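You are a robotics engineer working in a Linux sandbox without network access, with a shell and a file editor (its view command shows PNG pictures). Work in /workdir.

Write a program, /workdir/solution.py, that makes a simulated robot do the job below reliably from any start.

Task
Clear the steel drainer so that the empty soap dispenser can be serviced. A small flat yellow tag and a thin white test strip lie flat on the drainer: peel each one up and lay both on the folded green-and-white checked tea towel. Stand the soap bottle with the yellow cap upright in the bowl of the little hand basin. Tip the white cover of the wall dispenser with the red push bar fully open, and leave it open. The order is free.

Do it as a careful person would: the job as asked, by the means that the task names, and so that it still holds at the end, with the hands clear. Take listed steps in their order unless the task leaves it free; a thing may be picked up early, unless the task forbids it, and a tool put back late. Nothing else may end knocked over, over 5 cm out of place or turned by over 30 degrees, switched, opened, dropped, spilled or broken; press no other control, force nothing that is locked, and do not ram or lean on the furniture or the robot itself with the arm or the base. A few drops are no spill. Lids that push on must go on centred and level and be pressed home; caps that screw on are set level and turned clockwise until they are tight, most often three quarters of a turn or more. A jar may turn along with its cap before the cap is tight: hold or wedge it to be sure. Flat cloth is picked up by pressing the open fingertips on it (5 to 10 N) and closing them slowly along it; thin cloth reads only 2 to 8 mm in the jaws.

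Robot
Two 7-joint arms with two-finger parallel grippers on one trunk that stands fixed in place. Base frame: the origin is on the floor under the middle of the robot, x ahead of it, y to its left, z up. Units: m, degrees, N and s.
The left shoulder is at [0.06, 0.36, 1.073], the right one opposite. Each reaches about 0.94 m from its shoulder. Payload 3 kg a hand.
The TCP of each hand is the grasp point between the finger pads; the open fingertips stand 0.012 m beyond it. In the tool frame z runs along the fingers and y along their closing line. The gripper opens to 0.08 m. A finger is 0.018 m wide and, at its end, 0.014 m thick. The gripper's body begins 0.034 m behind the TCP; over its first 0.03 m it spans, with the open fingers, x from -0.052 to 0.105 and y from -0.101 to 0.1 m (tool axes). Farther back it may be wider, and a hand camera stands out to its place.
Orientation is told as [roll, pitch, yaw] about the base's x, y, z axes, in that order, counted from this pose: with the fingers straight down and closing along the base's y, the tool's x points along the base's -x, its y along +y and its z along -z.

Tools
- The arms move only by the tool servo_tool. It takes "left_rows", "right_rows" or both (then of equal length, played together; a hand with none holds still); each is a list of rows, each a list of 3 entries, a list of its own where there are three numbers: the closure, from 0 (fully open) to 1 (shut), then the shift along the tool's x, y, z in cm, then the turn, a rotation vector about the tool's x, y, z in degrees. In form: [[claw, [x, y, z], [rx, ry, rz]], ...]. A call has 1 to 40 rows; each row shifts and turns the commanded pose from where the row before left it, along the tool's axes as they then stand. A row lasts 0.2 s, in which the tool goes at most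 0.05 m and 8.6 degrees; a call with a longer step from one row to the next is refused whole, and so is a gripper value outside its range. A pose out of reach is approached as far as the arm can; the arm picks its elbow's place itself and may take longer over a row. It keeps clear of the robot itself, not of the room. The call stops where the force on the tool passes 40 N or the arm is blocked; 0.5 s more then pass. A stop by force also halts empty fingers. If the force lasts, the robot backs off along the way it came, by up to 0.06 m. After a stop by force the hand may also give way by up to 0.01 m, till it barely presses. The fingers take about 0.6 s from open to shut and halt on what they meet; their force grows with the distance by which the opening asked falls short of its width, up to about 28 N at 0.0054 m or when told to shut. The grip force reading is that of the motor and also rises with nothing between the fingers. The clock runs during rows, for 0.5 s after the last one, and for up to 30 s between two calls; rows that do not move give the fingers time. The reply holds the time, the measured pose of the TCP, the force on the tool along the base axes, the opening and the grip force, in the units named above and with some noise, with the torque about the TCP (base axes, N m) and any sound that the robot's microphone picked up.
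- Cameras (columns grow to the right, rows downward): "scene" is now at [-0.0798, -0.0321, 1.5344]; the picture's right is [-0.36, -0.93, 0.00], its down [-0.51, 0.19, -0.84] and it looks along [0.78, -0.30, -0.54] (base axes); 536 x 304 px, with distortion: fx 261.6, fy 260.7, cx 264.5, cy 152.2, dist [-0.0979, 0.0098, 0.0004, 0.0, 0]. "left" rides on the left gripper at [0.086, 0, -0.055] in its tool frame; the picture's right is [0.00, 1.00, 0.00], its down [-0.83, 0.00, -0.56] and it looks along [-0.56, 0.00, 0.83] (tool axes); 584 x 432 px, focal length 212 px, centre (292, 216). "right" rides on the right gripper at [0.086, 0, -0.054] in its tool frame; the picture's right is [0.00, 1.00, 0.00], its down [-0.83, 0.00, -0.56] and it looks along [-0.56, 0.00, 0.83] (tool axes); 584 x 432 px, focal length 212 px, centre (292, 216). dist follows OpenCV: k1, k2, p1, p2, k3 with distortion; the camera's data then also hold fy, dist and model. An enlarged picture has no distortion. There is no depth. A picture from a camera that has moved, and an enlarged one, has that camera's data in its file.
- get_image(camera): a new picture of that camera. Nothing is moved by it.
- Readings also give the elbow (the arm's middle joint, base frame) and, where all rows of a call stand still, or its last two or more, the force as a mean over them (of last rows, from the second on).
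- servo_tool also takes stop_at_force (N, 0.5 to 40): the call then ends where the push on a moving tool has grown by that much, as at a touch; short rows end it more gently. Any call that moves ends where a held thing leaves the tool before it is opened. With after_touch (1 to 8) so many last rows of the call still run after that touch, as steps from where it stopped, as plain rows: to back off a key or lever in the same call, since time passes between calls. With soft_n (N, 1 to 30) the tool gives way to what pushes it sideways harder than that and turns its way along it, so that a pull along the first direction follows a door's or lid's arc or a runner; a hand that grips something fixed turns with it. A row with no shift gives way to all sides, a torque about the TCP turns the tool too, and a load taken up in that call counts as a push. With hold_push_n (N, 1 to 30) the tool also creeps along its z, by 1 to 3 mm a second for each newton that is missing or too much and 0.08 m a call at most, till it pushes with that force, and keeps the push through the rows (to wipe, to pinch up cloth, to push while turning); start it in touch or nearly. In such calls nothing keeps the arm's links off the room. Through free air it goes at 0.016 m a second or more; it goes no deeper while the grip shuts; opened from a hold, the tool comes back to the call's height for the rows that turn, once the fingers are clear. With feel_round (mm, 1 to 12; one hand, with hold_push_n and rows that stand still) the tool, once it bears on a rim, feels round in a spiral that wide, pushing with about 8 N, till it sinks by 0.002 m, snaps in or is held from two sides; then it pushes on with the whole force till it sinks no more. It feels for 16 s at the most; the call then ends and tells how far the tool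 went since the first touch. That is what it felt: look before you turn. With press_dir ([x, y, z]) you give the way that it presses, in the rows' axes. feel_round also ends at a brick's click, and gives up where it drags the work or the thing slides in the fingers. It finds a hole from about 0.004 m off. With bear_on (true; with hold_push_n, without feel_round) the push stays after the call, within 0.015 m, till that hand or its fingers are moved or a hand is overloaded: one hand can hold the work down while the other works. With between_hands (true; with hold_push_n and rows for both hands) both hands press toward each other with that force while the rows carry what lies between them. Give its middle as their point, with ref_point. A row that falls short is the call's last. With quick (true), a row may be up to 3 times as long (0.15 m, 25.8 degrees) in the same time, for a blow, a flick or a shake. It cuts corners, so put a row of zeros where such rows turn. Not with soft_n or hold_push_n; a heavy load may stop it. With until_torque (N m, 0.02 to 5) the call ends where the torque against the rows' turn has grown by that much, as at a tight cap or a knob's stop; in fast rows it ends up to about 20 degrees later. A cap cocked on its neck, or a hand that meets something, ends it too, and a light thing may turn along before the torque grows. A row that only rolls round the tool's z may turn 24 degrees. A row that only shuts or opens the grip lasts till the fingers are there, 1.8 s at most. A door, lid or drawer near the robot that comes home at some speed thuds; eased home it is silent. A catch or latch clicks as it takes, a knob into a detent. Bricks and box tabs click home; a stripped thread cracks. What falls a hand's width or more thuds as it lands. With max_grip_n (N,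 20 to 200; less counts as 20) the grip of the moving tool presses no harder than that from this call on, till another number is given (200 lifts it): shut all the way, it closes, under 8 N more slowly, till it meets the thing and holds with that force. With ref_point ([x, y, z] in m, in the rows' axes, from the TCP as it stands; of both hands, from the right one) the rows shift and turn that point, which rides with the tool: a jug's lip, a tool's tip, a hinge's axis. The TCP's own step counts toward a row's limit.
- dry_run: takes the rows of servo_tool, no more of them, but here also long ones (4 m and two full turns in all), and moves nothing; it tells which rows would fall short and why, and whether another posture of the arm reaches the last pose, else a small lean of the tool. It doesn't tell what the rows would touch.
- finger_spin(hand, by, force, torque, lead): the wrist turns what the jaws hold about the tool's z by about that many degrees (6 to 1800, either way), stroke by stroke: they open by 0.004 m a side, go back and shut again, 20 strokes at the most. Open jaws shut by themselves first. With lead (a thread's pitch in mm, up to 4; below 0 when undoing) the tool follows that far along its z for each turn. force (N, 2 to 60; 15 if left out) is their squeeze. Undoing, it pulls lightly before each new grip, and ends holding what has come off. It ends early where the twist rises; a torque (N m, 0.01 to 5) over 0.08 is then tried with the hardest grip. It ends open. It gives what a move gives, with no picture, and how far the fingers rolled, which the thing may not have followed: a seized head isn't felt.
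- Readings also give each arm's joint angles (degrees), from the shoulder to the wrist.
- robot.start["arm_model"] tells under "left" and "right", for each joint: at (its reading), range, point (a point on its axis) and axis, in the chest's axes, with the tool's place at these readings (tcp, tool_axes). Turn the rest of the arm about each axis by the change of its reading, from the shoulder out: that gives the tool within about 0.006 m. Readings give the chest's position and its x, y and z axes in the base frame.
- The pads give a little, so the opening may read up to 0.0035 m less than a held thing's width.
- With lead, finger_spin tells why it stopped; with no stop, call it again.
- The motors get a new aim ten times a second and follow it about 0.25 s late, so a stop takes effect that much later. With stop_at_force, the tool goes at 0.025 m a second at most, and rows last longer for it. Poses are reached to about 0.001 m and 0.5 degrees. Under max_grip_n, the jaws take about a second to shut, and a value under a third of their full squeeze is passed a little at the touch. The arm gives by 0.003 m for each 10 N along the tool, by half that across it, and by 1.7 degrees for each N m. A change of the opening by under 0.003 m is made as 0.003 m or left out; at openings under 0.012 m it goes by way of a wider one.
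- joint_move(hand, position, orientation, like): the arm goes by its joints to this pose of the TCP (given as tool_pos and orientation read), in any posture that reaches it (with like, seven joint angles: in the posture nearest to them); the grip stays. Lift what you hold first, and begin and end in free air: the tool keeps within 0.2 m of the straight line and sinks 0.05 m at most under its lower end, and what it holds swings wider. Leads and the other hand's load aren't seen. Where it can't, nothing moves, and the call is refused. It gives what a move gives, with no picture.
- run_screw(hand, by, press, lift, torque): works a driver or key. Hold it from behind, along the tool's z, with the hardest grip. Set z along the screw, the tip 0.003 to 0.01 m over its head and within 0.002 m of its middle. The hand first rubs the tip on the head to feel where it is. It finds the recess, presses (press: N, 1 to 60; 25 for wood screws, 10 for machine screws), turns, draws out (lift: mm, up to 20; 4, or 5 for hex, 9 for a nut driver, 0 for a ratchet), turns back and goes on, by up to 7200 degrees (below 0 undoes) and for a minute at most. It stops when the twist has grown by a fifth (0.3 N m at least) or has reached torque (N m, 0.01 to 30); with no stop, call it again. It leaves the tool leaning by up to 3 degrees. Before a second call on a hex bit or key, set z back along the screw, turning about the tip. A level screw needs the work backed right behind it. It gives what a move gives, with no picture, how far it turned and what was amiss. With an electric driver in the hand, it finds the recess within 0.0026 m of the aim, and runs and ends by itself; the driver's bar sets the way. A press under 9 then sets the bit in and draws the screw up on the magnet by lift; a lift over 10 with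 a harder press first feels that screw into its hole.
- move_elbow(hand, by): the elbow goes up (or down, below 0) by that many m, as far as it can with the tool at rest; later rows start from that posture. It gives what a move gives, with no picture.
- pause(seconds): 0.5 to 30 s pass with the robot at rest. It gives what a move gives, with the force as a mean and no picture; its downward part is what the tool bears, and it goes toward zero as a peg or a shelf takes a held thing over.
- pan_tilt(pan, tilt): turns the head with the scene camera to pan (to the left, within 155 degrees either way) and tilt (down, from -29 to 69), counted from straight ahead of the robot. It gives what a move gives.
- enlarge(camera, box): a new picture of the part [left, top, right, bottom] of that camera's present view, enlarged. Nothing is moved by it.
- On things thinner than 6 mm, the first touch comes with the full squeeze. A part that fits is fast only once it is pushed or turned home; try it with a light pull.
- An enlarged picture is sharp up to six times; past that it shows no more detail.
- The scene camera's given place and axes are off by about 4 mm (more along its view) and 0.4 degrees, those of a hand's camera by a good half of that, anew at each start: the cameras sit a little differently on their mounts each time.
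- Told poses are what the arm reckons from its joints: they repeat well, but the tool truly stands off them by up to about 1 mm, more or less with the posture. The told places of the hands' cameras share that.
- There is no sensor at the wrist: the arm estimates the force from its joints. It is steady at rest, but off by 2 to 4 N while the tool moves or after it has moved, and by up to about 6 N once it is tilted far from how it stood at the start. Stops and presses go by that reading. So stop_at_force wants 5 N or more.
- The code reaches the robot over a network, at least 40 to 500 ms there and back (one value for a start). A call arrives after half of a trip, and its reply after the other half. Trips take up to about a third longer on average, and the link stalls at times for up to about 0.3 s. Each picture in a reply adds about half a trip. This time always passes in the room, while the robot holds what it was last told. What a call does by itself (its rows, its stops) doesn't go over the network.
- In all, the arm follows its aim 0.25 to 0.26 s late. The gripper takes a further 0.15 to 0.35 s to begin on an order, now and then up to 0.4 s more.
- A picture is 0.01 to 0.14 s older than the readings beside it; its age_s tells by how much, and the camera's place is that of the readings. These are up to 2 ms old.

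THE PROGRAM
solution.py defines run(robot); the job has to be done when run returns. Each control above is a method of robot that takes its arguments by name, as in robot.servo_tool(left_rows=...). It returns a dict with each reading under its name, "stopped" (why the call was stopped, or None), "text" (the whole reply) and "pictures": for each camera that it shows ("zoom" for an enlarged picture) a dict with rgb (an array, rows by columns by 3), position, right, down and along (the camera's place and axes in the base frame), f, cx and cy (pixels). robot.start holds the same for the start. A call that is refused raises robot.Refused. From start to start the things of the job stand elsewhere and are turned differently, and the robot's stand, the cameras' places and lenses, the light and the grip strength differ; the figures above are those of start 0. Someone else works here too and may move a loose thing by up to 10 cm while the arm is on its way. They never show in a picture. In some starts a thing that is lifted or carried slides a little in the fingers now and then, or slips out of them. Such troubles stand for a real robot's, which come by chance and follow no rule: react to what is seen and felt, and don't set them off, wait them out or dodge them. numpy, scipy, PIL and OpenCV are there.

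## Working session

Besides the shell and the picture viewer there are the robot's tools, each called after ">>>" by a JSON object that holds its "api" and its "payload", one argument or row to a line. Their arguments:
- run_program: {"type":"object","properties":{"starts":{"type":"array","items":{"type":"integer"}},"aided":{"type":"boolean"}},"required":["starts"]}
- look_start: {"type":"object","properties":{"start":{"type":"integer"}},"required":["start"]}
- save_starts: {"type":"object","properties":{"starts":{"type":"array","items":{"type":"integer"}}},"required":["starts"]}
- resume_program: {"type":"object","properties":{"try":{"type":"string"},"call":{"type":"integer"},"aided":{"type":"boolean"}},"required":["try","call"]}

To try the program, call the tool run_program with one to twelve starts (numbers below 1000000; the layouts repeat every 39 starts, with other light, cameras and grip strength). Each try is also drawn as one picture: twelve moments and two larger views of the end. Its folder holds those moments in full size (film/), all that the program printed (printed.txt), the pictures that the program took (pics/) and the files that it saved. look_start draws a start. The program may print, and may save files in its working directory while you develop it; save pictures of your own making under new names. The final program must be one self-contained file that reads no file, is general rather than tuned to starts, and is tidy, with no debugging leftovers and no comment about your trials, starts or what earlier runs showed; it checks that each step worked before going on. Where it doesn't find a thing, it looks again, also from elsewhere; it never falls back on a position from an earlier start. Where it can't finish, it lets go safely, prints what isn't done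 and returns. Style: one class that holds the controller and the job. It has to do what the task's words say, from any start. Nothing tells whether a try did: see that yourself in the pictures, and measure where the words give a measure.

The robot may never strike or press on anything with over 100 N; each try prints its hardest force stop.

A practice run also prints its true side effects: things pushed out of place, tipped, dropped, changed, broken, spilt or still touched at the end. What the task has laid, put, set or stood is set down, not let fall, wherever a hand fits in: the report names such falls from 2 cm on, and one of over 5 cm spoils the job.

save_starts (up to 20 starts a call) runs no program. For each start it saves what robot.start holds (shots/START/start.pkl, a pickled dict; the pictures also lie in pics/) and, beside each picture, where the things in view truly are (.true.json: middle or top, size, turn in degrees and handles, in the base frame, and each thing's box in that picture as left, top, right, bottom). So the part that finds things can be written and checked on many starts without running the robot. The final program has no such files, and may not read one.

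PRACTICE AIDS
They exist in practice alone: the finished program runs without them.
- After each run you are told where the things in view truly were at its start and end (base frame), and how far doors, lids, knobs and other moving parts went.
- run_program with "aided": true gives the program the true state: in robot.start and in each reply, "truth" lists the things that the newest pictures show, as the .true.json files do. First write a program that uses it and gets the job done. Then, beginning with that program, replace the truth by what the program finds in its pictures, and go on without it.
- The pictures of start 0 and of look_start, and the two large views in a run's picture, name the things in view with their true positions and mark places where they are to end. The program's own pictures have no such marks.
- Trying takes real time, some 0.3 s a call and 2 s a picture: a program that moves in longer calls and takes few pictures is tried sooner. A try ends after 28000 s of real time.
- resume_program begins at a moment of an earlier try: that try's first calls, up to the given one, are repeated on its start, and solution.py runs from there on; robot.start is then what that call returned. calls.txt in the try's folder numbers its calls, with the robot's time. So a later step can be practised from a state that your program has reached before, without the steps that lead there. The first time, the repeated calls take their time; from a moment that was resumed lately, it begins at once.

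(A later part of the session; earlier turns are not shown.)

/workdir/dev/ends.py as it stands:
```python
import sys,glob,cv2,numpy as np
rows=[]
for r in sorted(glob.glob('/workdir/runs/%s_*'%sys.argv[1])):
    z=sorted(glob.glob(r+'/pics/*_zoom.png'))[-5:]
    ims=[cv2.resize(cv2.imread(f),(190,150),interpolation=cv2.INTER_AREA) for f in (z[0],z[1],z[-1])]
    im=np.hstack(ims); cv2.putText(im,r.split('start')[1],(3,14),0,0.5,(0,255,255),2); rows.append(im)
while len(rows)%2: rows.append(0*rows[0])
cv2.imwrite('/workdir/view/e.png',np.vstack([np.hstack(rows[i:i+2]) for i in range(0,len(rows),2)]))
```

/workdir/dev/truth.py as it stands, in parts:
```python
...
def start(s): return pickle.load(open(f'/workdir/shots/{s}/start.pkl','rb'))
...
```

>>> {"api": "run_program", "payload": {
  "starts": [3932,3933,3934,3938,3942,3946,3950,3954,3958,3962,3965,3966]
}}

```text
start 3932: the program ran to its end; ended at 293 s after 183 calls; force stops 0; side effects: none; picture: runs/062_start3932/film.png
truly, at the start (base frame, m): plastic code tag middle [0.343, -0.098, 0.913], turned -28.0 degrees; folded tea towel middle [0.771, -0.226, 0.92], turned 25.0 degrees; sanitiser test stick middle [0.479, -0.051, 0.914], turned 173.0 degrees; hand soap refill middle [0.421, -0.334, 0.984], turned -114.0 degrees; hand basin top [0.34, -0.746, 0.78], turned -135.0 degrees; hand soap dispenser cover middle [0.474, -0.768, 1.306], turned to 0.0 degrees (shut 0.0, open 85.0)
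truly, at the end (base frame, m): plastic code tag middle [0.751, -0.262, 0.93], turned -52.0 degrees; folded tea towel middle [0.771, -0.226, 0.92], turned 25.0 degrees; sanitiser test stick middle [0.793, -0.222, 0.931], turned 142.0 degrees; hand soap refill middle [0.32, -0.763, 0.852], turned -78.0 degrees; hand soap dispenser cover middle [0.447, -0.741, 1.448], turned to 84.9 degrees (shut 0.0, open 85.0); hand soap push bar middle [0.356, -0.65, 1.474], slid to -0.0 (shut 0.0, open 0.012)
truly, parts that move: hand soap dispenser cover turns from 0 (shut) to 85 (open) degrees: 0 at the start, 0 to 84.9 on the way, 84.9 at the end; hand soap push bar slides from 0 (shut) to 12 (open) mm: -0 at the start, -0 to -0 on the way, -0 at the end; hand sanitiser dispenser cover turns from 0 (shut) to 85 (open) degrees: 0 at the start, 0 to 0 on the way, 0 at the end; hand sanitiser push bar slides from 0 (shut) to 12 (open) mm: -0 at the start, -0 to -0 on the way, -0 at the end
The job is done.

start 3933: the program ran to its end; ended at 279 s after 182 calls; force stops 0; side effects: none; picture: runs/062_start3933/film.png
truly, at the start (base frame, m): plastic code tag middle [0.559, 0.017, 0.913], turned 69.0 degrees; folded tea towel middle [0.677, 0.204, 0.92], turned -64.0 degrees; sanitiser test stick middle [0.363, -0.069, 0.914], turned 66.0 degrees; hand soap refill middle [0.671, -0.347, 0.984], turned -90.0 degrees; hand basin top [0.411, -0.605, 0.78], turned -135.0 degrees; hand soap dispenser cover middle [0.545, -0.627, 1.306], turned to 0.0 degrees (shut 0.0, open 85.0)
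truly, at the end (base frame, m): plastic code tag middle [0.697, 0.179, 0.93], turned 39.0 degrees; folded tea towel middle [0.677, 0.204, 0.92], turned -64.0 degrees; sanitiser test stick middle [0.66, 0.22, 0.931], turned 53.0 degrees; hand soap refill middle [0.39, -0.622, 0.852], turned -125.0 degrees; hand soap dispenser cover middle [0.518, -0.6, 1.448], turned to 85.0 degrees (shut 0.0, open 85.0); hand soap push bar middle [0.427, -0.509, 1.474], slid to -0.0 (shut 0.0, open 0.012)
truly, parts that move: hand soap dispenser cover turns from 0 (shut) to 85 (open) degrees: 0 at the start, 0 to 85 on the way, 85 at the end; hand soap push bar slides from 0 (shut) to 12 (open) mm: -0 at the start, -0 to -0 on the way, -0 at the end; hand sanitiser dispenser cover turns from 0 (shut) to 85 (open) degrees: 0 at the start, 0 to 0 on the way, 0 at the end; hand sanitiser push bar slides from 0 (shut) to 12 (open) mm: -0 at the start, -0 to -0 on the way, -0 at the end; valve plunger slides from 0 (shut) to 5 (open) mm: -0 at the start, -0 to -0 on the way, -0 at the end; right door of the right wall cupboard slides from 0 (shut) to 380 (open) mm: 0 at the start, 0 to 0 on the way, 0 at the end
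The job is done.

start 3934: the program ran to its end; ended at 331 s after 159 calls; force stops 0; side effects: none; picture: runs/062_start3934/film.png
truly, at the start (base frame, m): plastic code tag middle [0.355, 0.177, 0.913], turned 166.0 degrees; folded tea towel middle [0.673, 0.638, 0.92], turned -134.0 degrees; sanitiser test stick middle [0.345, 0.331, 0.914], turned 136.0 degrees; hand soap refill middle [0.495, 0.215, 0.984], turned 80.0 degrees; hand basin top [0.718, -0.137, 0.78], turned -90.0 degrees; hand soap dispenser cover middle [0.829, -0.058, 1.306], turned to 0.0 degrees (shut 0.0, open 85.0); hand sanitiser push bar middle [0.791, -0.236, 1.18], slid to -0.0 (shut 0.0, open 0.012); hand sanitiser dispenser cover middle [0.829, -0.236, 1.306], turned to 0.0 degrees (shut 0.0, open 85.0); hand soap push bar middle [0.791, -0.058, 1.18], slid to -0.0 (shut 0.0, open 0.012); upper linen drawer middle [0.573, -0.74, 1.074], slid to 0.0 (shut 0.0, open 0.336)
truly, at the end (base frame, m): plastic code tag middle [0.659, 0.609, 0.93], turned 149.0 degrees; folded tea towel middle [0.673, 0.638, 0.92], turned -134.0 degrees; sanitiser test stick middle [0.686, 0.659, 0.931], turned 134.0 degrees; hand soap refill middle [0.717, -0.163, 0.852], turned 45.0 degrees; hand soap dispenser cover middle [0.79, -0.058, 1.448], turned to 85.0 degrees (shut 0.0, open 85.0); upper linen drawer middle [0.573, -0.74, 1.074], slid to 0.0 (shut 0.0, open 0.336)
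truly, parts that move: hand soap dispenser cover turns from 0 (shut) to 85 (open) degrees: 0 at the start, 0 to 85 on the way, 85 at the end; hand sanitiser push bar slides from 0 (shut) to 12 (open) mm: -0 at the start, -0 to -0 on the way, -0 at the end; hand sanitiser dispenser cover turns from 0 (shut) to 85 (open) degrees: 0 at the start, 0 to 0 on the way, 0 at the end; hand soap push bar slides from 0 (shut) to 12 (open) mm: -0 at the start, -0 to -0 on the way, -0 at the end; upper linen drawer slides from 0 (shut) to 336 (open) mm: 0 at the start, 0 to 0 on the way, 0 at the end; sink tap spout turns from 0 (shut) to 88 (open) degrees: 0 at the start, 0 to 0 on the way, 0 at the end; sink tap lever turns from 0 (shut) to 30 (open) degrees: -0 at the start, -0 to -0 on the way, -0 at the end
The job is done.

start 3938: the program ran to its end; ended at 261 s after 174 calls; force stops 0; side effects: none; picture: runs/062_start3938/film.png
truly, at the start (base frame, m): plastic code tag middle [0.51, -0.34, 0.913], turned -82.0 degrees; folded tea towel middle [0.831, -0.148, 0.92], turned 16.0 degrees; sanitiser test stick middle [0.345, -0.115, 0.914], turned -128.0 degrees; hand soap refill middle [0.401, -0.269, 0.984], turned 159.0 degrees; hand basin top [0.34, -0.746, 0.78], turned -135.0 degrees; hand soap dispenser cover middle [0.474, -0.768, 1.306], turned to 0.0 degrees (shut 0.0, open 85.0)
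truly, at the end (base frame, m): plastic code tag middle [0.797, -0.165, 0.93], turned -75.0 degrees; folded tea towel middle [0.831, -0.148, 0.92], turned 16.0 degrees; sanitiser test stick middle [0.852, -0.147, 0.931], turned -44.0 degrees; hand soap refill middle [0.318, -0.76, 0.852], turned -165.0 degrees; hand soap dispenser cover middle [0.447, -0.741, 1.448], turned to 84.9 degrees (shut 0.0, open 85.0); hand soap push bar middle [0.356, -0.65, 1.474], slid to -0.0 (shut 0.0, open 0.012)
truly, parts that move: hand soap dispenser cover turns from 0 (shut) to 85 (open) degrees: 0 at the start, 0 to 84.9 on the way, 84.9 at the end; hand sanitiser dispenser cover turns from 0 (shut) to 85 (open) degrees: 0 at the start, 0 to 0 on the way, 0 at the end; hand sanitiser push bar slides from 0 (shut) to 12 (open) mm: -0 at the start, -0 to -0 on the way, -0 at the end; hand soap push bar slides from 0 (shut) to 12 (open) mm: -0 at the start, -0 to -0 on the way, -0 at the end
The job is done.

start 3942: the program ran to its end; ended at 246 s after 165 calls; force stops 0; side effects: none; picture: runs/062_start3942/film.png
truly, at the start (base frame, m): plastic code tag middle [0.672, -0.284, 0.913], turned -133.0 degrees; folded tea towel middle [0.851, 0.052, 0.92], turned -86.0 degrees; sanitiser test stick middle [0.701, -0.007, 0.914], turned -51.0 degrees; hand soap refill middle [0.753, -0.218, 0.984], turned -106.0 degrees; hand basin top [0.482, -0.675, 0.78], turned -135.0 degrees; hand soap dispenser cover middle [0.616, -0.698, 1.306], turned to 0.0 degrees (shut 0.0, open 85.0)
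truly, at the end (base frame, m): plastic code tag middle [0.825, 0.019, 0.93], turned 3.0 degrees; folded tea towel middle [0.851, 0.052, 0.92], turned -86.0 degrees; sanitiser test stick middle [0.84, 0.069, 0.931], turned -25.0 degrees; hand soap refill middle [0.461, -0.692, 0.852], turned -141.0 degrees; hand basin top [0.482, -0.675, 0.78], turned -135.0 degrees; hand soap dispenser cover middle [0.588, -0.67, 1.448], turned to 85.0 degrees (shut 0.0, open 85.0); hand soap push bar middle [0.498, -0.58, 1.475], slid to -0.0 (shut 0.0, open 0.012)
truly, parts that move: hand soap dispenser cover turns from 0 (shut) to 85 (open) degrees: 0 at the start, 0 to 85 on the way, 85 at the end; hand soap push bar slides from 0 (shut) to 12 (open) mm: -0 at the start, -0 to -0 on the way, -0 at the end; hand sanitiser dispenser cover turns from 0 (shut) to 85 (open) degrees: 0 at the start, 0 to 0 on the way, 0 at the end; hand sanitiser push bar slides from 0 (shut) to 12 (open) mm: -0 at the start, -0 to -0 on the way, -0 at the end
The job is done.

start 3946: the program ran to its end; ended at 305 s after 179 calls; force stops 0; side effects: none; picture: runs/062_start3946/film.png
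truly, at the start (base frame, m): plastic code tag middle [0.604, 0.078, 0.913], turned 51.0 degrees; folded tea towel middle [0.748, 0.235, 0.92], turned -62.0 degrees; sanitiser test stick middle [0.366, 0.135, 0.914], turned 179.0 degrees; hand soap refill middle [0.516, 0.27, 0.984], turned 149.0 degrees; hand soap dispenser cover middle [0.879, -0.208, 1.306], turned to 0.0 degrees (shut 0.0, open 85.0)
truly, at the end (base frame, m): plastic code tag middle [0.708, 0.255, 0.93], turned 40.0 degrees; folded tea towel middle [0.748, 0.235, 0.92], turned -62.0 degrees; sanitiser test stick middle [0.754, 0.216, 0.931], turned -123.0 degrees; hand soap refill middle [0.766, -0.315, 0.852], turned 114.0 degrees; hand soap dispenser cover middle [0.84, -0.208, 1.448], turned to 85.0 degrees (shut 0.0, open 85.0); hand soap push bar middle [0.712, -0.208, 1.475], slid to -0.0 (shut 0.0, open 0.012)
truly, parts that move: hand soap dispenser cover turns from 0 (shut) to 85 (open) degrees: 0 at the start, 0 to 85 on the way, 85 at the end; hand soap push bar slides from 0 (shut) to 12 (open) mm: -0 at the start, -0 to -0 on the way, -0 at the end; hand sanitiser push bar slides from 0 (shut) to 12 (open) mm: -0 at the start, -0 to -0 on the way, -0 at the end; hand sanitiser dispenser cover turns from 0 (shut) to 85 (open) degrees: 0 at the start, 0 to 0 on the way, 0 at the end; sink tap spout turns from 0 (shut) to 88 (open) degrees: 0 at the start, 0 to 0 on the way, 0 at the end
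The job is done.

start 3950: the program ran to its end; ended at 430 s after 247 calls; force stops 0; side effects: none; picture: runs/062_start3950/film.png
truly, at the start (base frame, m): plastic code tag middle [0.38, 0.277, 0.913], turned 140.0 degrees; folded tea towel middle [0.324, 0.531, 0.92], turned 122.0 degrees; sanitiser test stick middle [0.269, 0.34, 0.914], turned -57.0 degrees; hand soap refill middle [0.614, 0.287, 0.984], turned 8.0 degrees; hand basin top [0.718, -0.137, 0.78], turned -90.0 degrees; hand soap dispenser cover middle [0.829, -0.058, 1.306], turned to 0.0 degrees (shut 0.0, open 85.0)
truly, at the end (base frame, m): plastic code tag middle [0.35, 0.566, 0.93], turned 135.0 degrees; folded tea towel middle [0.324, 0.531, 0.92], turned 122.0 degrees; sanitiser test stick middle [0.307, 0.519, 0.931], turned -30.0 degrees; hand soap refill middle [0.703, -0.165, 0.852], turned -100.0 degrees; hand soap dispenser cover middle [0.79, -0.058, 1.448], turned to 85.0 degrees (shut 0.0, open 85.0); upper linen drawer middle [0.573, -0.74, 1.074], slid to 0.0 (shut 0.0, open 0.336)
truly, parts that move: hand soap dispenser cover turns from 0 (shut) to 85 (open) degrees: 0 at the start, 0 to 85 on the way, 85 at the end; right door of the right wall cupboard slides from 0 (shut) to 380 (open) mm: 0 at the start, 0 to 0 on the way, 0 at the end; left door of the right wall cupboard slides from 0 (shut) to 380 (open) mm: 0 at the start, 0 to 0 on the way, 0 at the end; hand soap push bar slides from 0 (shut) to 12 (open) mm: -0 at the start, -0 to -0 on the way, -0 at the end; hand sanitiser dispenser cover turns from 0 (shut) to 85 (open) degrees: 0 at the start, 0 to 0 on the way, 0 at the end; hand sanitiser push bar slides from 0 (shut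) to 12 (open) mm: -0 at the start, -0 to -0 on the way, -0 at the end; upper linen drawer slides from 0 (shut) to 336 (open) mm: 0 at the start, 0 to 0 on the way, 0 at the end; sink tap spout turns from 0 (shut) to 88 (open) degrees: 0 at the start, 0 to 0 on the way, 0 at the end
Trouble: the bottle is not in the fingers.
The job is done.

start 3954: the program ran to its end; ended at 315 s after 175 calls; force stops 0; side effects: none; picture: runs/062_start3954/film.png
truly, at the start (base frame, m): plastic code tag middle [0.409, -0.245, 0.913], turned -57.0 degrees; folded tea towel middle [0.817, -0.12, 0.92], turned 167.0 degrees; sanitiser test stick middle [0.359, -0.144, 0.914], turned 90.0 degrees; hand soap refill middle [0.494, -0.033, 0.984], turned 78.0 degrees; hand basin top [0.411, -0.675, 0.78], turned -135.0 degrees; hand soap dispenser cover middle [0.545, -0.698, 1.306], turned to 0.0 degrees (shut 0.0, open 85.0)
truly, at the end (base frame, m): plastic code tag middle [0.784, -0.123, 0.93], turned -89.0 degrees; folded tea towel middle [0.817, -0.12, 0.92], turned 167.0 degrees; sanitiser test stick middle [0.836, -0.074, 0.931], turned 165.0 degrees; hand soap refill middle [0.389, -0.692, 0.852], turned 44.0 degrees; hand basin top [0.411, -0.675, 0.78], turned -135.0 degrees; hand soap dispenser cover middle [0.518, -0.67, 1.448], turned to 85.0 degrees (shut 0.0, open 85.0); hand soap push bar middle [0.427, -0.58, 1.475], slid to -0.0 (shut 0.0, open 0.012)
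truly, parts that move: hand soap dispenser cover turns from 0 (shut) to 85 (open) degrees: 0 at the start, 0 to 85 on the way, 85 at the end; hand soap push bar slides from 0 (shut) to 12 (open) mm: -0 at the start, -0 to -0 on the way, -0 at the end; hand sanitiser dispenser cover turns from 0 (shut) to 85 (open) degrees: 0 at the start, 0 to 0 on the way, 0 at the end; hand sanitiser push bar slides from 0 (shut) to 12 (open) mm: -0 at the start, -0 to -0 on the way, -0 at the end; valve plunger slides from 0 (shut) to 5 (open) mm: -0 at the start, -0 to -0 on the way, -0 at the end
The job is done.

start 3958: the program ran to its end; ended at 275 s after 179 calls; force stops 0; side effects: none; picture: runs/062_start3958/film.png
truly, at the start (base frame, m): plastic code tag middle [0.399, -0.055, 0.913], turned 133.0 degrees; folded tea towel middle [0.689, -0.272, 0.92], turned -103.0 degrees; sanitiser test stick middle [0.553, 0.191, 0.914], turned -161.0 degrees; hand soap refill middle [0.51, 0.004, 0.984], turned -120.0 degrees; hand basin top [0.411, -0.605, 0.78], turned -135.0 degrees; hand soap dispenser cover middle [0.545, -0.627, 1.306], turned to 0.0 degrees (shut 0.0, open 85.0)
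truly, at the end (base frame, m): plastic code tag middle [0.657, -0.294, 0.93], turned 152.0 degrees; folded tea towel middle [0.689, -0.272, 0.92], turned -103.0 degrees; sanitiser test stick middle [0.692, -0.246, 0.931], turned 138.0 degrees; hand soap refill middle [0.391, -0.62, 0.852], turned -85.0 degrees; hand soap dispenser cover middle [0.518, -0.6, 1.448], turned to 85.0 degrees (shut 0.0, open 85.0); hand soap push bar middle [0.427, -0.509, 1.475], slid to -0.0 (shut 0.0, open 0.012)
truly, parts that move: hand soap dispenser cover turns from 0 (shut) to 85 (open) degrees: 0 at the start, 0 to 85 on the way, 85 at the end; hand soap push bar slides from 0 (shut) to 12 (open) mm: -0 at the start, -0 to -0 on the way, -0 at the end; hand sanitiser dispenser cover turns from 0 (shut) to 85 (open) degrees: 0 at the start, 0 to 0 on the way, 0 at the end; hand sanitiser push bar slides from 0 (shut) to 12 (open) mm: -0 at the start, -0 to -0 on the way, -0 at the end; right door of the right wall cupboard slides from 0 (shut) to 380 (open) mm: 0 at the start, 0 to 0 on the way, 0 at the end
The job is done.

start 3962: the program ran to its end; ended at 328 s after 202 calls; force stops 0; side effects: none; picture: runs/062_start3962/film.png
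truly, at the start (base frame, m): plastic code tag middle [0.464, 0.268, 0.913], turned -173.0 degrees; folded tea towel middle [0.76, 0.596, 0.92], turned 9.0 degrees; sanitiser test stick middle [0.547, 0.307, 0.914], turned -98.0 degrees; hand soap refill middle [0.619, 0.203, 0.984], turned -2.0 degrees; hand soap dispenser cover middle [0.879, -0.008, 1.306], turned to 0.0 degrees (shut 0.0, open 85.0)
truly, at the end (base frame, m): plastic code tag middle [0.759, 0.553, 0.93], turned -173.0 degrees; folded tea towel middle [0.76, 0.596, 0.92], turned 9.0 degrees; sanitiser test stick middle [0.759, 0.612, 0.931], turned -23.0 degrees; hand soap refill middle [0.77, -0.112, 0.852], turned 34.0 degrees; hand soap dispenser cover middle [0.84, -0.008, 1.448], turned to 85.0 degrees (shut 0.0, open 85.0); upper linen drawer middle [0.623, -0.69, 1.074], slid to 0.0 (shut 0.0, open 0.336)
truly, parts that move: hand soap dispenser cover turns from 0 (shut) to 85 (open) degrees: 0 at the start, 0 to 85 on the way, 85 at the end; hand sanitiser dispenser cover turns from 0 (shut) to 85 (open) degrees: 0 at the start, 0 to 0 on the way, 0 at the end; upper linen drawer slides from 0 (shut) to 336 (open) mm: 0 at the start, 0 to 0 on the way, 0 at the end; hand soap push bar slides from 0 (shut) to 12 (open) mm: -0 at the start, -0 to -0 on the way, -0 at the end; hand sanitiser push bar slides from 0 (shut) to 12 (open) mm: -0 at the start, -0 to -0 on the way, -0 at the end; right door of the right wall cupboard slides from 0 (shut) to 380 (open) mm: 0 at the start, 0 to 0 on the way, 0 at the end; valve plunger slides from 0 (shut) to 5 (open) mm: -0 at the start, -0 to -0 on the way, -0 at the end; towel dispenser cover turns from 0 (shut) to 54 (open) degrees: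 0 at the start, 0 to 0 on the way, 0 at the end
Trouble: the bottle did not meet the floor of the basin.
Trouble: the tag is not in the fingers.
The job is done.

start 3965: the program ran to its end; ended at 290 s after 181 calls; force stops 0; side effects: none; picture: runs/062_start3965/film.png
truly, at the start (base frame, m): plastic code tag middle [0.484, 0.094, 0.913], turned 70.0 degrees; folded tea towel middle [0.796, 0.39, 0.92], turned 133.0 degrees; sanitiser test stick middle [0.449, 0.489, 0.914], turned 87.0 degrees; hand soap refill middle [0.767, 0.161, 0.984], turned -131.0 degrees; hand soap dispenser cover middle [0.929, -0.158, 1.306], turned to 0.0 degrees (shut 0.0, open 85.0)
truly, at the end (base frame, m): plastic code tag middle [0.767, 0.407, 0.93], turned 56.0 degrees; folded tea towel middle [0.796, 0.39, 0.92], turned 133.0 degrees; sanitiser test stick middle [0.817, 0.377, 0.931], turned 73.0 degrees; hand soap refill middle [0.82, -0.261, 0.852], turned -165.0 degrees; hand soap dispenser cover middle [0.89, -0.158, 1.448], turned to 85.0 degrees (shut 0.0, open 85.0); hand soap push bar middle [0.762, -0.158, 1.475], slid to -0.0 (shut 0.0, open 0.012)
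truly, parts that move: hand soap dispenser cover turns from 0 (shut) to 85 (open) degrees: 0 at the start, 0 to 85 on the way, 85 at the end; hand soap push bar slides from 0 (shut) to 12 (open) mm: -0 at the start, -0 to -0 on the way, -0 at the end; hand sanitiser dispenser cover turns from 0 (shut) to 85 (open) degrees: 0 at the start, 0 to 0 on the way, 0 at the end; hand sanitiser push bar slides from 0 (shut) to 12 (open) mm: -0 at the start, -0 to -0 on the way, -0 at the end; valve plunger slides from 0 (shut) to 5 (open) mm: -0 at the start, -0 to -0 on the way, -0 at the end; right door of the right wall cupboard slides from 0 (shut) to 380 (open) mm: 0 at the start, 0 to 0 on the way, 0 at the end
The job is done.

start 3966: the program ran to its end; ended at 289 s after 172 calls; force stops 0; side effects: none; picture: runs/062_start3966/film.png
truly, at the start (base frame, m): plastic code tag middle [0.435, -0.057, 0.913], turned -158.0 degrees; folded tea towel middle [0.766, 0.063, 0.92], turned -147.0 degrees; sanitiser test stick middle [0.539, 0.021, 0.914], turned -161.0 degrees; hand soap refill middle [0.81, -0.339, 0.984], turned -36.0 degrees; hand basin top [0.552, -0.605, 0.78], turned -135.0 degrees; hand soap dispenser cover middle [0.686, -0.627, 1.306], turned to 0.0 degrees (shut 0.0, open 85.0)
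truly, at the end (base frame, m): plastic code tag middle [0.742, 0.032, 0.93], turned 124.0 degrees; folded tea towel middle [0.766, 0.063, 0.92], turned -147.0 degrees; sanitiser test stick middle [0.751, 0.089, 0.931], turned -179.0 degrees; hand soap refill middle [0.532, -0.622, 0.852], turned -71.0 degrees; hand soap dispenser cover middle [0.659, -0.6, 1.448], turned to 85.0 degrees (shut 0.0, open 85.0); hand soap push bar middle [0.568, -0.509, 1.474], slid to -0.0 (shut 0.0, open 0.012)
truly, parts that move: hand soap dispenser cover turns from 0 (shut) to 85 (open) degrees: 0 at the start, 0 to 85 on the way, 85 at the end; hand soap push bar slides from 0 (shut) to 12 (open) mm: -0 at the start, -0 to -0 on the way, -0 at the end; hand sanitiser dispenser cover turns from 0 (shut) to 85 (open) degrees: 0 at the start, 0 to 0 on the way, 0 at the end; hand sanitiser push bar slides from 0 (shut) to 12 (open) mm: -0 at the start, -0 to -0 on the way, -0 at the end
The job is done.
```

```bash
cd /workdir; python dev/ends.py 062; sed -n 28,80p runs/062_start3962/calls.txt | tr '\n' ';'; ls runs/062_start3962/pics | grep -v json | tr '\n' ' '
```

```text
28 39.8 s pan_tilt;29 40.0 s enlarge;30 45.0 s joint_move;31 46.6 s joint_move;32 48.6 s joint_move;33 50.2 s joint_move;34 51.6 s joint_move;35 53.0 s servo_tool;36 53.2 s get_image;37 54.8 s servo_tool;38 55.0 s get_image;39 56.3 s servo_tool;40 58.0 s servo_tool;41 59.8 s servo_tool;42 61.5 s servo_tool;43 70.4 s servo_tool;44 79.3 s servo_tool;45 80.2 s servo_tool;46 82.4 s servo_tool;47 84.2 s pause;48 86.1 s servo_tool;49 87.7 s servo_tool;50 90.2 s servo_tool;51 91.8 s joint_move;52 93.5 s joint_move;53 95.2 s joint_move;54 96.7 s joint_move;55 99.0 s joint_move;56 100.5 s joint_move;57 102.1 s joint_move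;58 103.5 s pan_tilt;59 103.7 s enlarge;60 105.3 s pan_tilt;61 105.6 s enlarge;62 107.2 s pan_tilt;63 107.4 s enlarge;64 109.2 s pan_tilt;65 109.5 s enlarge;66 111.3 s pan_tilt;67 111.6 s enlarge;68 113.1 s pan_tilt;69 113.3 s enlarge;70 118.0 s joint_move;71 119.8 s joint_move;72 121.3 s joint_move;73 123.6 s joint_move;74 125.2 s servo_tool;75 125.4 s get_image;76 127.0 s servo_tool;77 127.2 s get_image;78 128.6 s servo_tool;79 130.6 s servo_tool;80 133.3 s servo_tool;000_left.png 000_right.png 000_scene.png 002_zoom.png 004_zoom.png 015_left.png 025_zoom.png 028_zoom.png 030_zoom.png 032_zoom.png 035_zoom.png 044_right.png 046_right.png 074_zoom.png 077_zoom.png 079_zoom.png 081_zoom.png 084_zoom.png 086_zoom.png 094_left.png 096_left.png 113_zoom.png 115_zoom.png 117_zoom.png 119_zoom.png 122_zoom.png 129_left.png 131_left.png 139_left.png 146_left.png 155_zoom.png 157_zoom.png 159_zoom.png 161_zoom.png 168_left.png 170_left.png 178_left.png 185_left.png 194_zoom.png 196_zoom.png 198_zoom.png 201_zoom.png 212_right.png 221_right.png 229_zoom.png 231_zoom.png 233_zoom.png 235_zoom.png 237_zoom.png 
```

View /workdir/view/e.png

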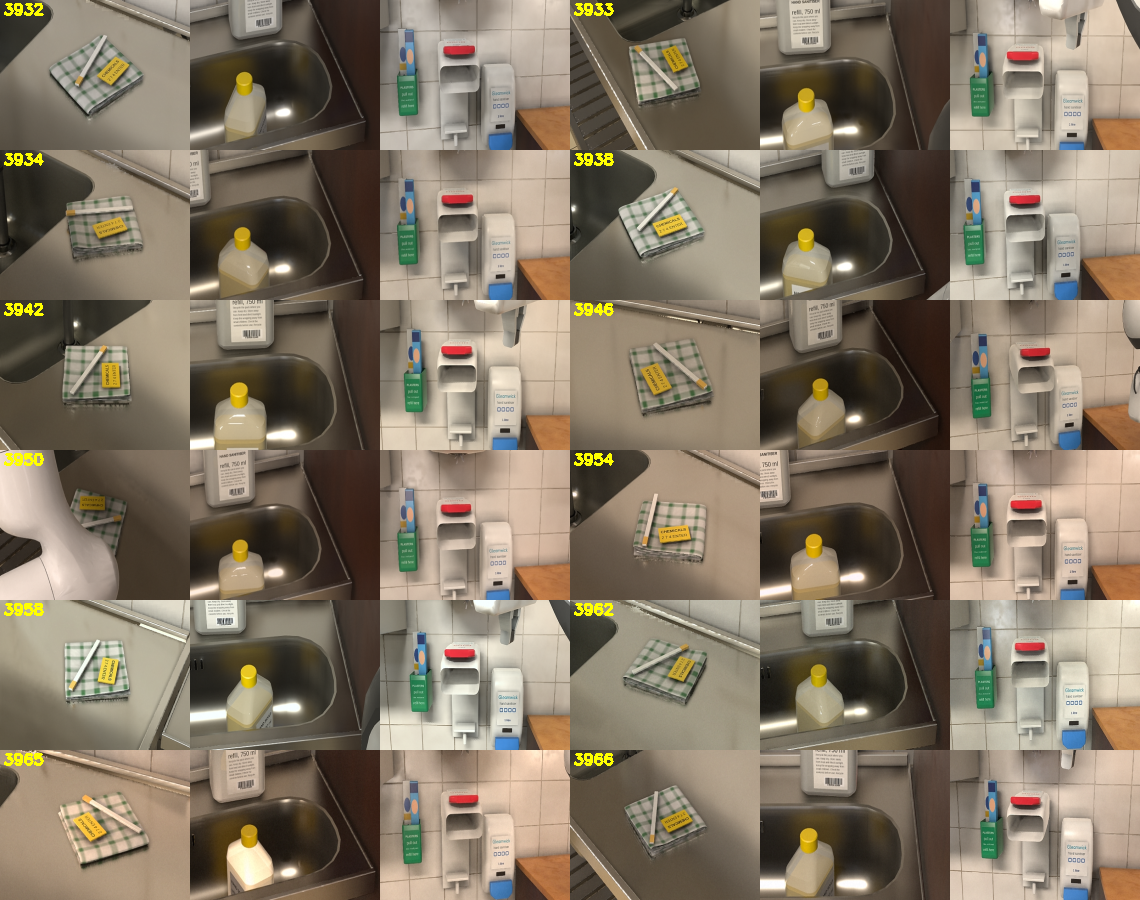

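View /workdir/runs/062_start3962/film.png

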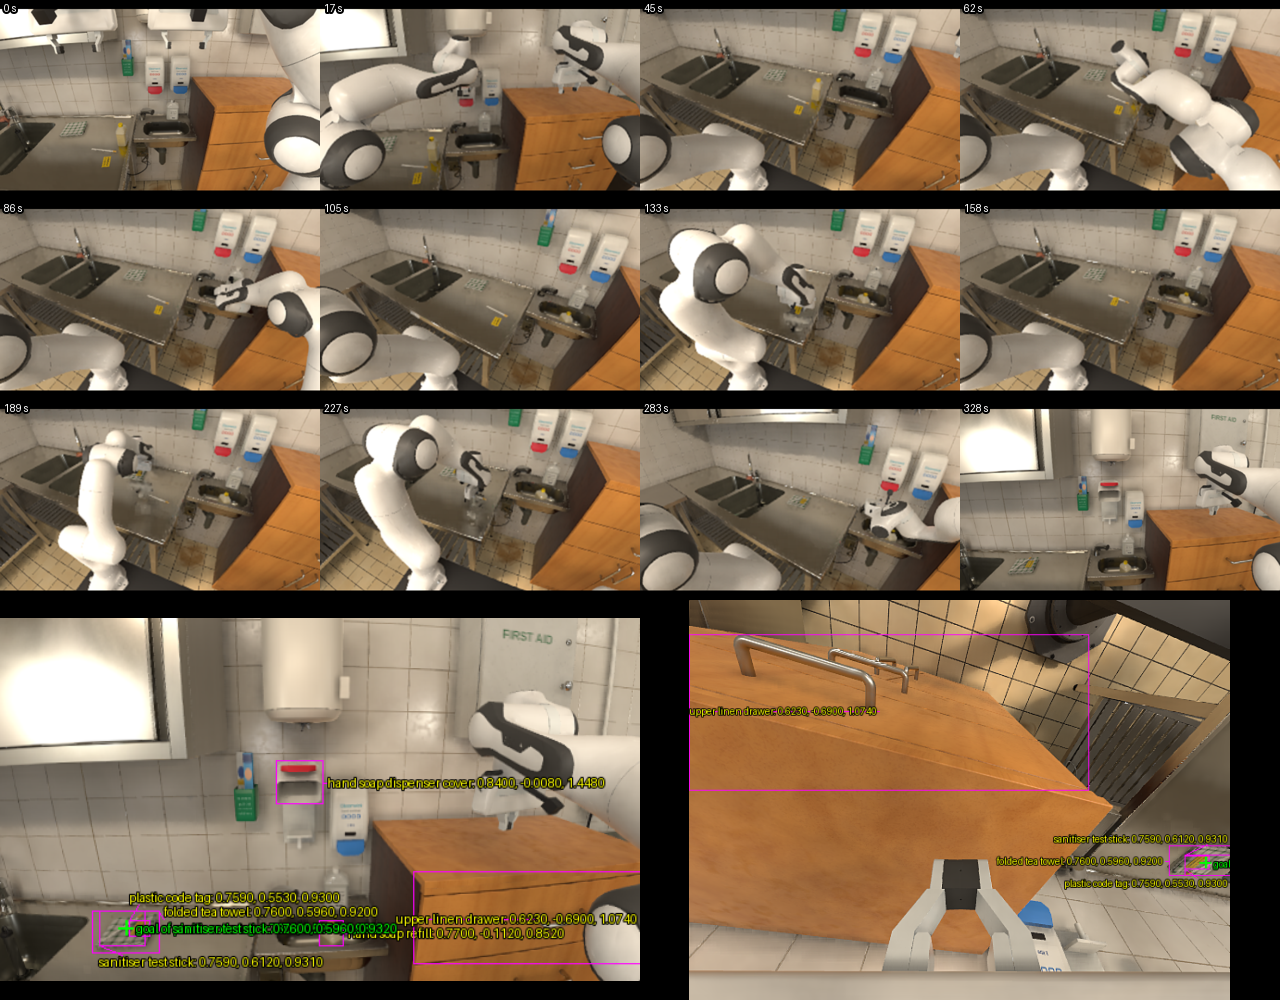

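View /workdir/runs/062_start3950/film.png

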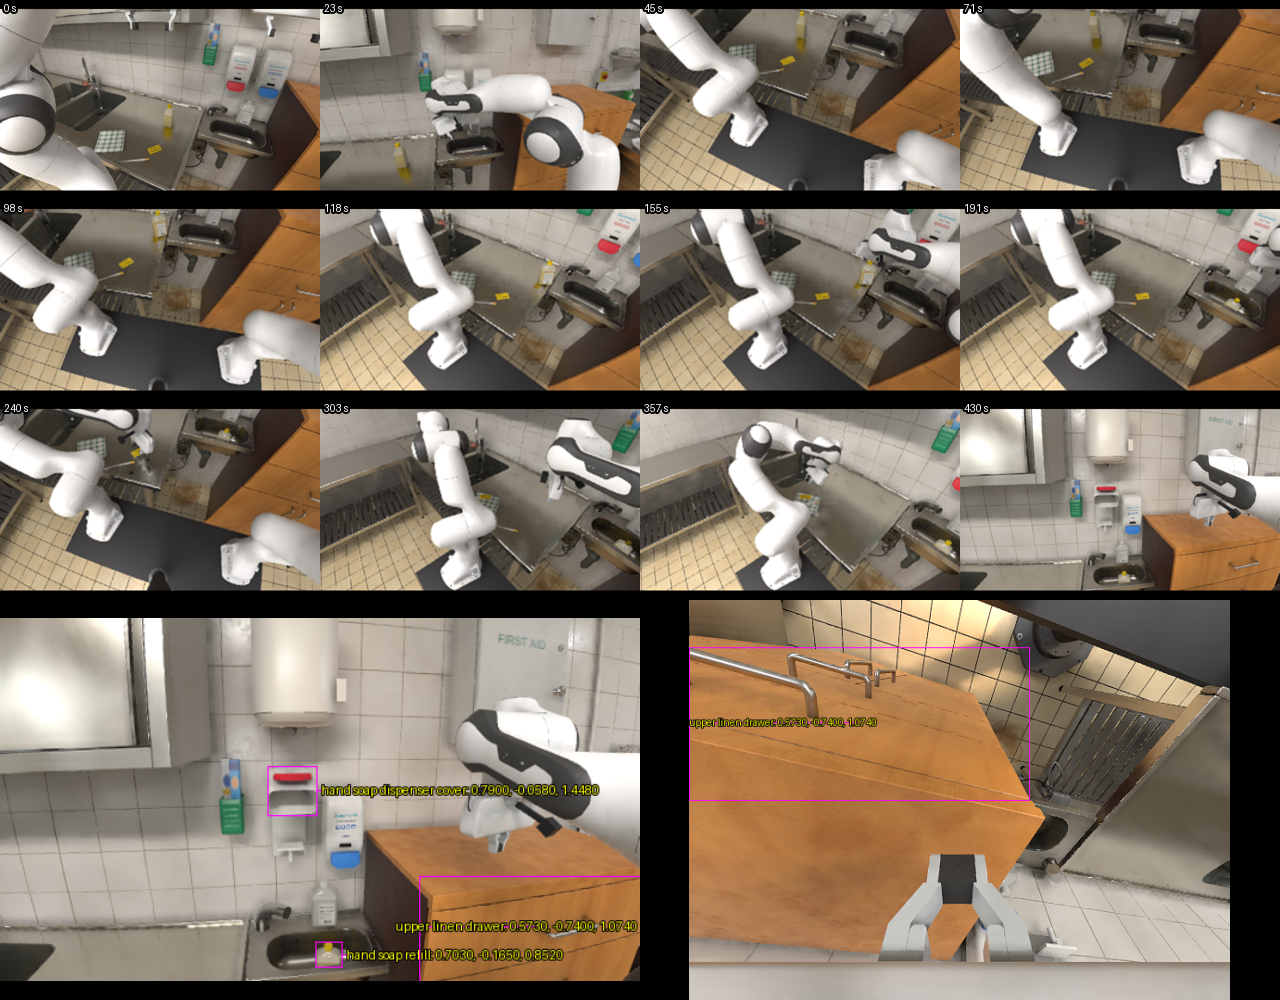

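```bash
cd /workdir; r=runs/062_start3950; sed -n 28,125p $r/calls.txt | awk '{printf "%s:%s:%s ",$1,$2,substr($4,1,5)}'; echo; ls $r/pics | grep -v json | tr '\n' ' '; python - <<'E'
import glob,cv2,numpy as np
fs=[f for f in sorted(glob.glob('/workdir/runs/062_start3950/pics/*.png')) if ('left' in f or 'right' in f)]
fs=[f for f in fs if 30<int(f.split('/')[-1][:3])<175][:9]
ims=[]
for f in fs:
    im=cv2.resize(cv2.imread(f),(400,296),interpolation=cv2.INTER_AREA); cv2.putText(im,f.split('/')[-1],(3,16),0,0.6,(0,255,255),2); ims.append(im)
while len(ims)%3: ims.append(0*ims[0])
cv2.imwrite('/workdir/view/d.png',np.vstack([np.hstack(ims[i:i+3]) for i in range(0,len(ims),3)]))
E
```

```text
28:39.8:pan_t 29:40.1:enlar 30:45.2:pan_t 31:45.4:enlar 32:47.2:pan_t 33:47.5:enlar 34:49.2:pan_t 35:49.6:enlar 36:51.5:pan_t 37:51.8:enlar 38:57.7:joint 39:59.3:joint 40:60.9:joint 41:62.6:joint 42:65.0:joint 43:67.4:joint 44:69.0:servo 45:69.2:get_i 46:70.8:servo 47:71.1:get_i 48:72.4:servo 49:74.4:servo 50:76.2:servo 51:78.0:servo 52:86.3:servo 53:88.1:pause 54:90.6:joint 55:92.6:joint 56:94.8:joint 57:97.0:joint 58:98.4:joint 59:100.2:pan_t 60:100.5:enlar 61:102.3:pan_t 62:102.6:enlar 63:104.3:pan_t 64:104.6:enlar 65:106.3:pan_t 66:106.5:enlar 67:111.7:pan_t 68:112.0:enlar 69:113.8:pan_t 70:114.1:enlar 71:115.9:pan_t 72:116.1:enlar 73:117.9:pan_t 74:118.2:enlar 75:120.1:joint 76:121.8:joint 77:124.0:joint 78:125.5:joint 79:127.0:joint 80:128.7:servo 81:129.0:get_i 82:138.4:joint 83:139.9:joint 84:142.2:joint 85:143.8:joint 86:146.2:joint 87:148.5:joint 88:150.2:joint 89:151.6:servo 90:151.8:get_i 91:153.4:servo 92:153.7:get_i 93:155.1:servo 94:156.8:servo 95:159.0:servo 96:160.6:servo 97:169.4:servo 98:178.2:servo 99:180.8:servo 100:183.3:servo 101:184.9:servo 102:186.9:servo 103:187.1:get_i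 104:189.0:servo 105:191.4:joint 106:193.1:joint 107:194.6:joint 108:196.0:joint 109:197.7:joint 110:199.1:pan_t 111:199.3:enlar 112:201.6:pan_t 113:201.9:enlar 114:203.9:pan_t 115:204.2:enlar 116:205.7:pan_t 117:206.1:enlar 118:211.3:pan_t 119:211.5:enlar 120:213.4:pan_t 121:213.7:enlar 122:215.6:pan_t 123:215.9:enlar 124:217.9:pan_t 125:218.2:enlar 
000_left.png 000_right.png 000_scene.png 002_zoom.png 004_zoom.png 018_right.png 028_zoom.png 031_zoom.png 033_zoom.png 035_zoom.png 038_zoom.png 040_zoom.png 042_zoom.png 045_zoom.png 055_left.png 058_left.png 075_zoom.png 077_zoom.png 080_zoom.png 082_zoom.png 085_zoom.png 087_zoom.png 089_zoom.png 092_zoom.png 100_left.png 111_right.png 113_right.png 127_right.png 136_zoom.png 139_zoom.png 141_zoom.png 143_zoom.png 145_zoom.png 148_zoom.png 150_zoom.png 152_zoom.png 160_left.png 162_left.png 170_left.png 177_left.png 186_zoom.png 188_zoom.png 190_zoom.png 192_zoom.png 195_zoom.png 197_zoom.png 199_zoom.png 201_zoom.png 208_right.png 222_left.png 224_left.png 232_left.png 238_left.png 246_zoom.png 248_zoom.png 250_zoom.png 252_zoom.png 261_right.png 270_right.png 278_zoom.png 280_zoom.png 282_zoom.png 284_zoom.png 286_zoom.png 
```

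View /workdir/view/d.png

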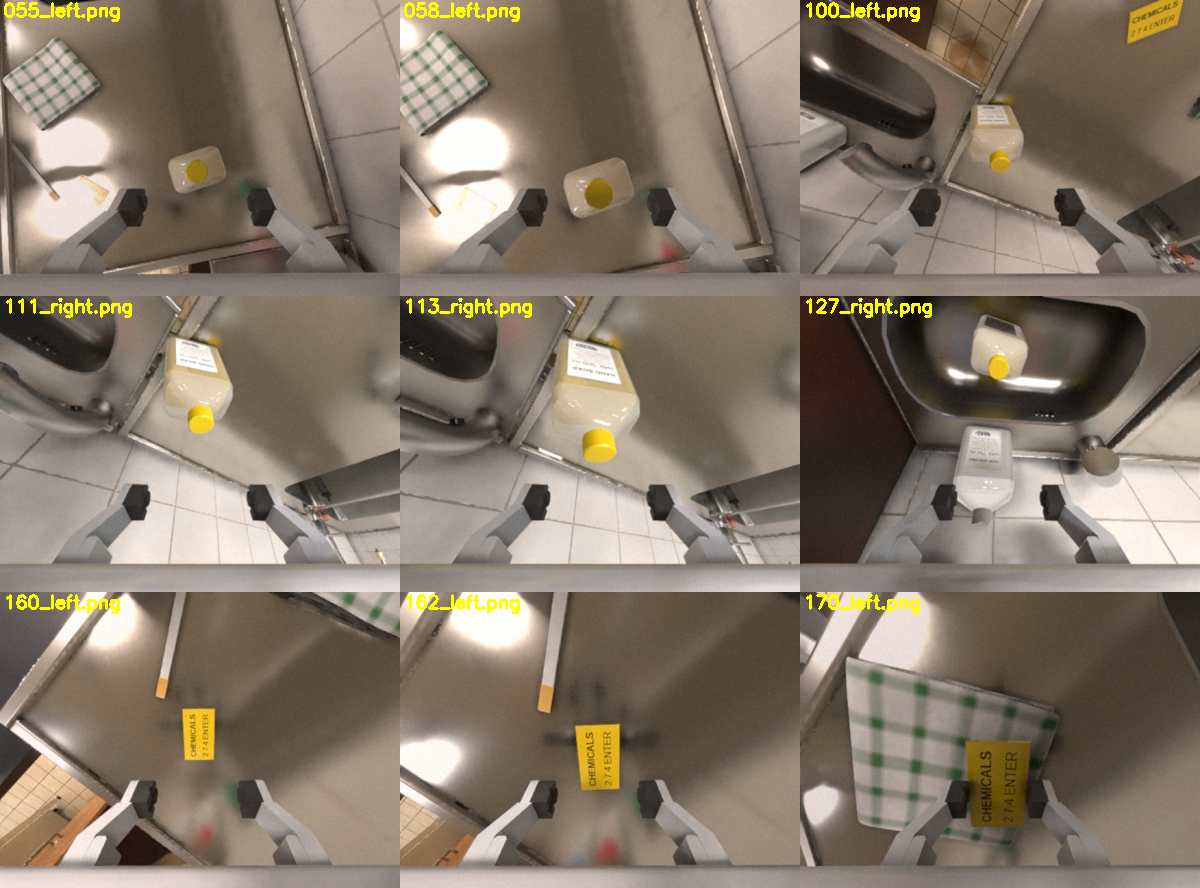

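```bash
cd /workdir; cat > solution.py <<'E'
def run(robot):
    print('\n'.join(l for l in robot.start['text'].split('\n') if 'joint' not in l and 'chest' not in l and 'elbow' not in l and not l.startswith('left')))
E
```

```text
(no output)
```

>>> {"api": "resume_program", "payload": {
  "try": "062_start3962",
  "call": 46
}}

```text
start 3962: the program ran to its end; ended at 83 s after 0 calls; force stops 0; side effects: soap unit refill is still touched; picture: runs/063_start3962/film.png
truly, at the start (base frame, m): plastic code tag middle [0.464, 0.268, 0.913], turned -173.0 degrees; folded tea towel middle [0.76, 0.596, 0.92], turned 9.0 degrees; sanitiser test stick middle [0.547, 0.307, 0.914], turned -98.0 degrees; hand soap refill middle [0.619, 0.203, 0.984], turned -2.0 degrees; hand soap dispenser cover middle [0.879, -0.008, 1.306], turned to 0.0 degrees (shut 0.0, open 85.0)
truly, at the end (base frame, m): plastic code tag middle [0.464, 0.268, 0.913], turned -173.0 degrees; folded tea towel middle [0.76, 0.596, 0.92], turned 9.0 degrees; sanitiser test stick middle [0.547, 0.307, 0.914], turned -98.0 degrees; hand soap refill middle [0.77, -0.111, 0.869], turned 34.0 degrees; hand soap dispenser cover middle [0.879, -0.008, 1.306], turned to 0.0 degrees (shut 0.0, open 85.0); large hand sanitiser refill middle [0.9, -0.146, 0.989], turned -94.0 degrees; hand sanitiser push bar middle [0.841, -0.186, 1.18], slid to -0.0 (shut 0.0, open 0.012); hand soap push bar middle [0.841, -0.008, 1.18], slid to -0.0 (shut 0.0, open 0.012); hand sanitiser dispenser cover middle [0.879, -0.186, 1.306], turned to 0.0 degrees (shut 0.0, open 85.0)
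truly, parts that move: hand soap dispenser cover turns from 0 (shut) to 85 (open) degrees: 0 at the start, 0 to 0 on the way, 0 at the end; hand sanitiser dispenser cover turns from 0 (shut) to 85 (open) degrees: 0 at the start, 0 to 0 on the way, 0 at the end; upper linen drawer slides from 0 (shut) to 336 (open) mm: 0 at the start, 0 to 0 on the way, 0 at the end; hand soap push bar slides from 0 (shut) to 12 (open) mm: -0 at the start, -0 to -0 on the way, -0 at the end; hand sanitiser push bar slides from 0 (shut) to 12 (open) mm: -0 at the start, -0 to -0 on the way, -0 at the end; right door of the right wall cupboard slides from 0 (shut) to 380 (open) mm: 0 at the start, 0 to 0 on the way, 0 at the end
t: 82.4
right_tool_pos: [0.7688, -0.1121, 0.9387]
right_orientation: [-0.2, 39.7, -165.1]
right_force: [2.0, 2.0, -7.2]
right_torque: [-0.25, 0.09, -0.14]
right_finger_gap: 0.0264
right_finger_force: 40.1
head pan, tilt: [23.2, 41.2]
stopped in row 7 (right hand): the force on the tool changed by as much as was asked; the commanded pose now lies on the row's line, as far along as the tool got
```

>>> {"api": "resume_program", "payload": {
  "try": "062_start3962",
  "call": 48
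}}

```text
start 3962: the program ran to its end; ended at 86 s after 0 calls; force stops 0; side effects: soap unit refill is still touched; picture: runs/064_start3962/film.png
truly, at the start (base frame, m): plastic code tag middle [0.464, 0.268, 0.913], turned -173.0 degrees; folded tea towel middle [0.76, 0.596, 0.92], turned 9.0 degrees; sanitiser test stick middle [0.547, 0.307, 0.914], turned -98.0 degrees; hand soap refill middle [0.619, 0.203, 0.984], turned -2.0 degrees; hand soap dispenser cover middle [0.879, -0.008, 1.306], turned to 0.0 degrees (shut 0.0, open 85.0)
truly, at the end (base frame, m): plastic code tag middle [0.464, 0.268, 0.913], turned -173.0 degrees; folded tea towel middle [0.76, 0.596, 0.92], turned 9.0 degrees; sanitiser test stick middle [0.547, 0.307, 0.914], turned -98.0 degrees; hand soap refill middle [0.77, -0.112, 0.852], turned 33.0 degrees; hand soap dispenser cover middle [0.879, -0.008, 1.306], turned to 0.0 degrees (shut 0.0, open 85.0); large hand sanitiser refill middle [0.9, -0.146, 0.989], turned -94.0 degrees; hand sanitiser push bar middle [0.841, -0.186, 1.18], slid to -0.0 (shut 0.0, open 0.012); hand soap push bar middle [0.841, -0.008, 1.18], slid to -0.0 (shut 0.0, open 0.012); hand sanitiser dispenser cover middle [0.879, -0.186, 1.306], turned to 0.0 degrees (shut 0.0, open 85.0)
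truly, parts that move: hand soap dispenser cover turns from 0 (shut) to 85 (open) degrees: 0 at the start, 0 to 0 on the way, 0 at the end; hand sanitiser push bar slides from 0 (shut) to 12 (open) mm: -0 at the start, -0 to -0 on the way, -0 at the end; hand soap push bar slides from 0 (shut) to 12 (open) mm: -0 at the start, -0 to -0 on the way, -0 at the end; hand sanitiser dispenser cover turns from 0 (shut) to 85 (open) degrees: 0 at the start, 0 to 0 on the way, 0 at the end
t: 86.1
right_tool_pos: [0.7685, -0.1126, 0.9221]
right_orientation: [0.1, 40.1, -164.9]
right_force: [-0.4, -0.8, -2.7]
right_torque: [-0.11, 0.22, -0.16]
right_finger_gap: 0.0264
right_finger_force: 40.1
head pan, tilt: [23.2, 41.2]
stopped in row 6 (right hand): the force on the tool changed by as much as was asked; the commanded pose now lies on the row's line, as far along as the tool got
```

```bash
cd /workdir; python - <<'E'
import glob,re,collections
v=collections.defaultdict(list)
for f in sorted(glob.glob('runs/0[3-5]*/log.txt')):
    name=None;k=0
    for l in open(f):
        if l.startswith('=== WORK'): name=l.split()[2];k=0
        if l.startswith('TOUCH'):
            x=l.split()[1]; v[name,k].append((None if x=='None' else round(1000*float(x),1),f.split('/')[1])); k+=1
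import numpy as np
for k,x in v.items():
    a=np.array([i for i,_ in x if i is not None]); print(k,len(x),np.percentile(a,[0,5,50,95,100]),[i for i in x if i[0] is None or i[0]>3][:12])
E
grep -n "^CARRY\|^TOWEL_Z\|^DRAINER_Z" dev/p*.py
```

```text
('bottle', 0) 61 [-0.3 -0.1  0.9  6.4 12. ] [(12.0, '030_start37'), (5.6, '031_start149'), (6.4, '038_start19'), (9.5, '038_start25'), (6.0, '045_start101'), (4.0, '046_start2030'), (8.5, '046_start2037'), (5.3, '047_start2037'), (4.9, '047_start2038'), (6.4, '047_start2041')]
('tag', 0) 35 [-0.8  -0.19  0.3   0.8   1.  ] []
('tag', 1) 29 [-0.8  -0.6  -0.2   0.66  0.9 ] []
('strip', 0) 32 [-0.6   -0.335  0.3    2.3    2.5  ] []
('strip', 1) 32 [-0.8   -0.59  -0.05   2.535  3.6  ] [(3.6, '030_start37')]
('tag', 2) 3 [0.   0.   0.   0.09 0.1 ] []
dev/p1_head.py:59:DRAINER_Z = 0.912
dev/p1_head.py:113:TOWEL_Z = DRAINER_Z + SIZES["towel"][2]
dev/p1_head.py:114:CARRY = 0.035               # how high things are carried
```

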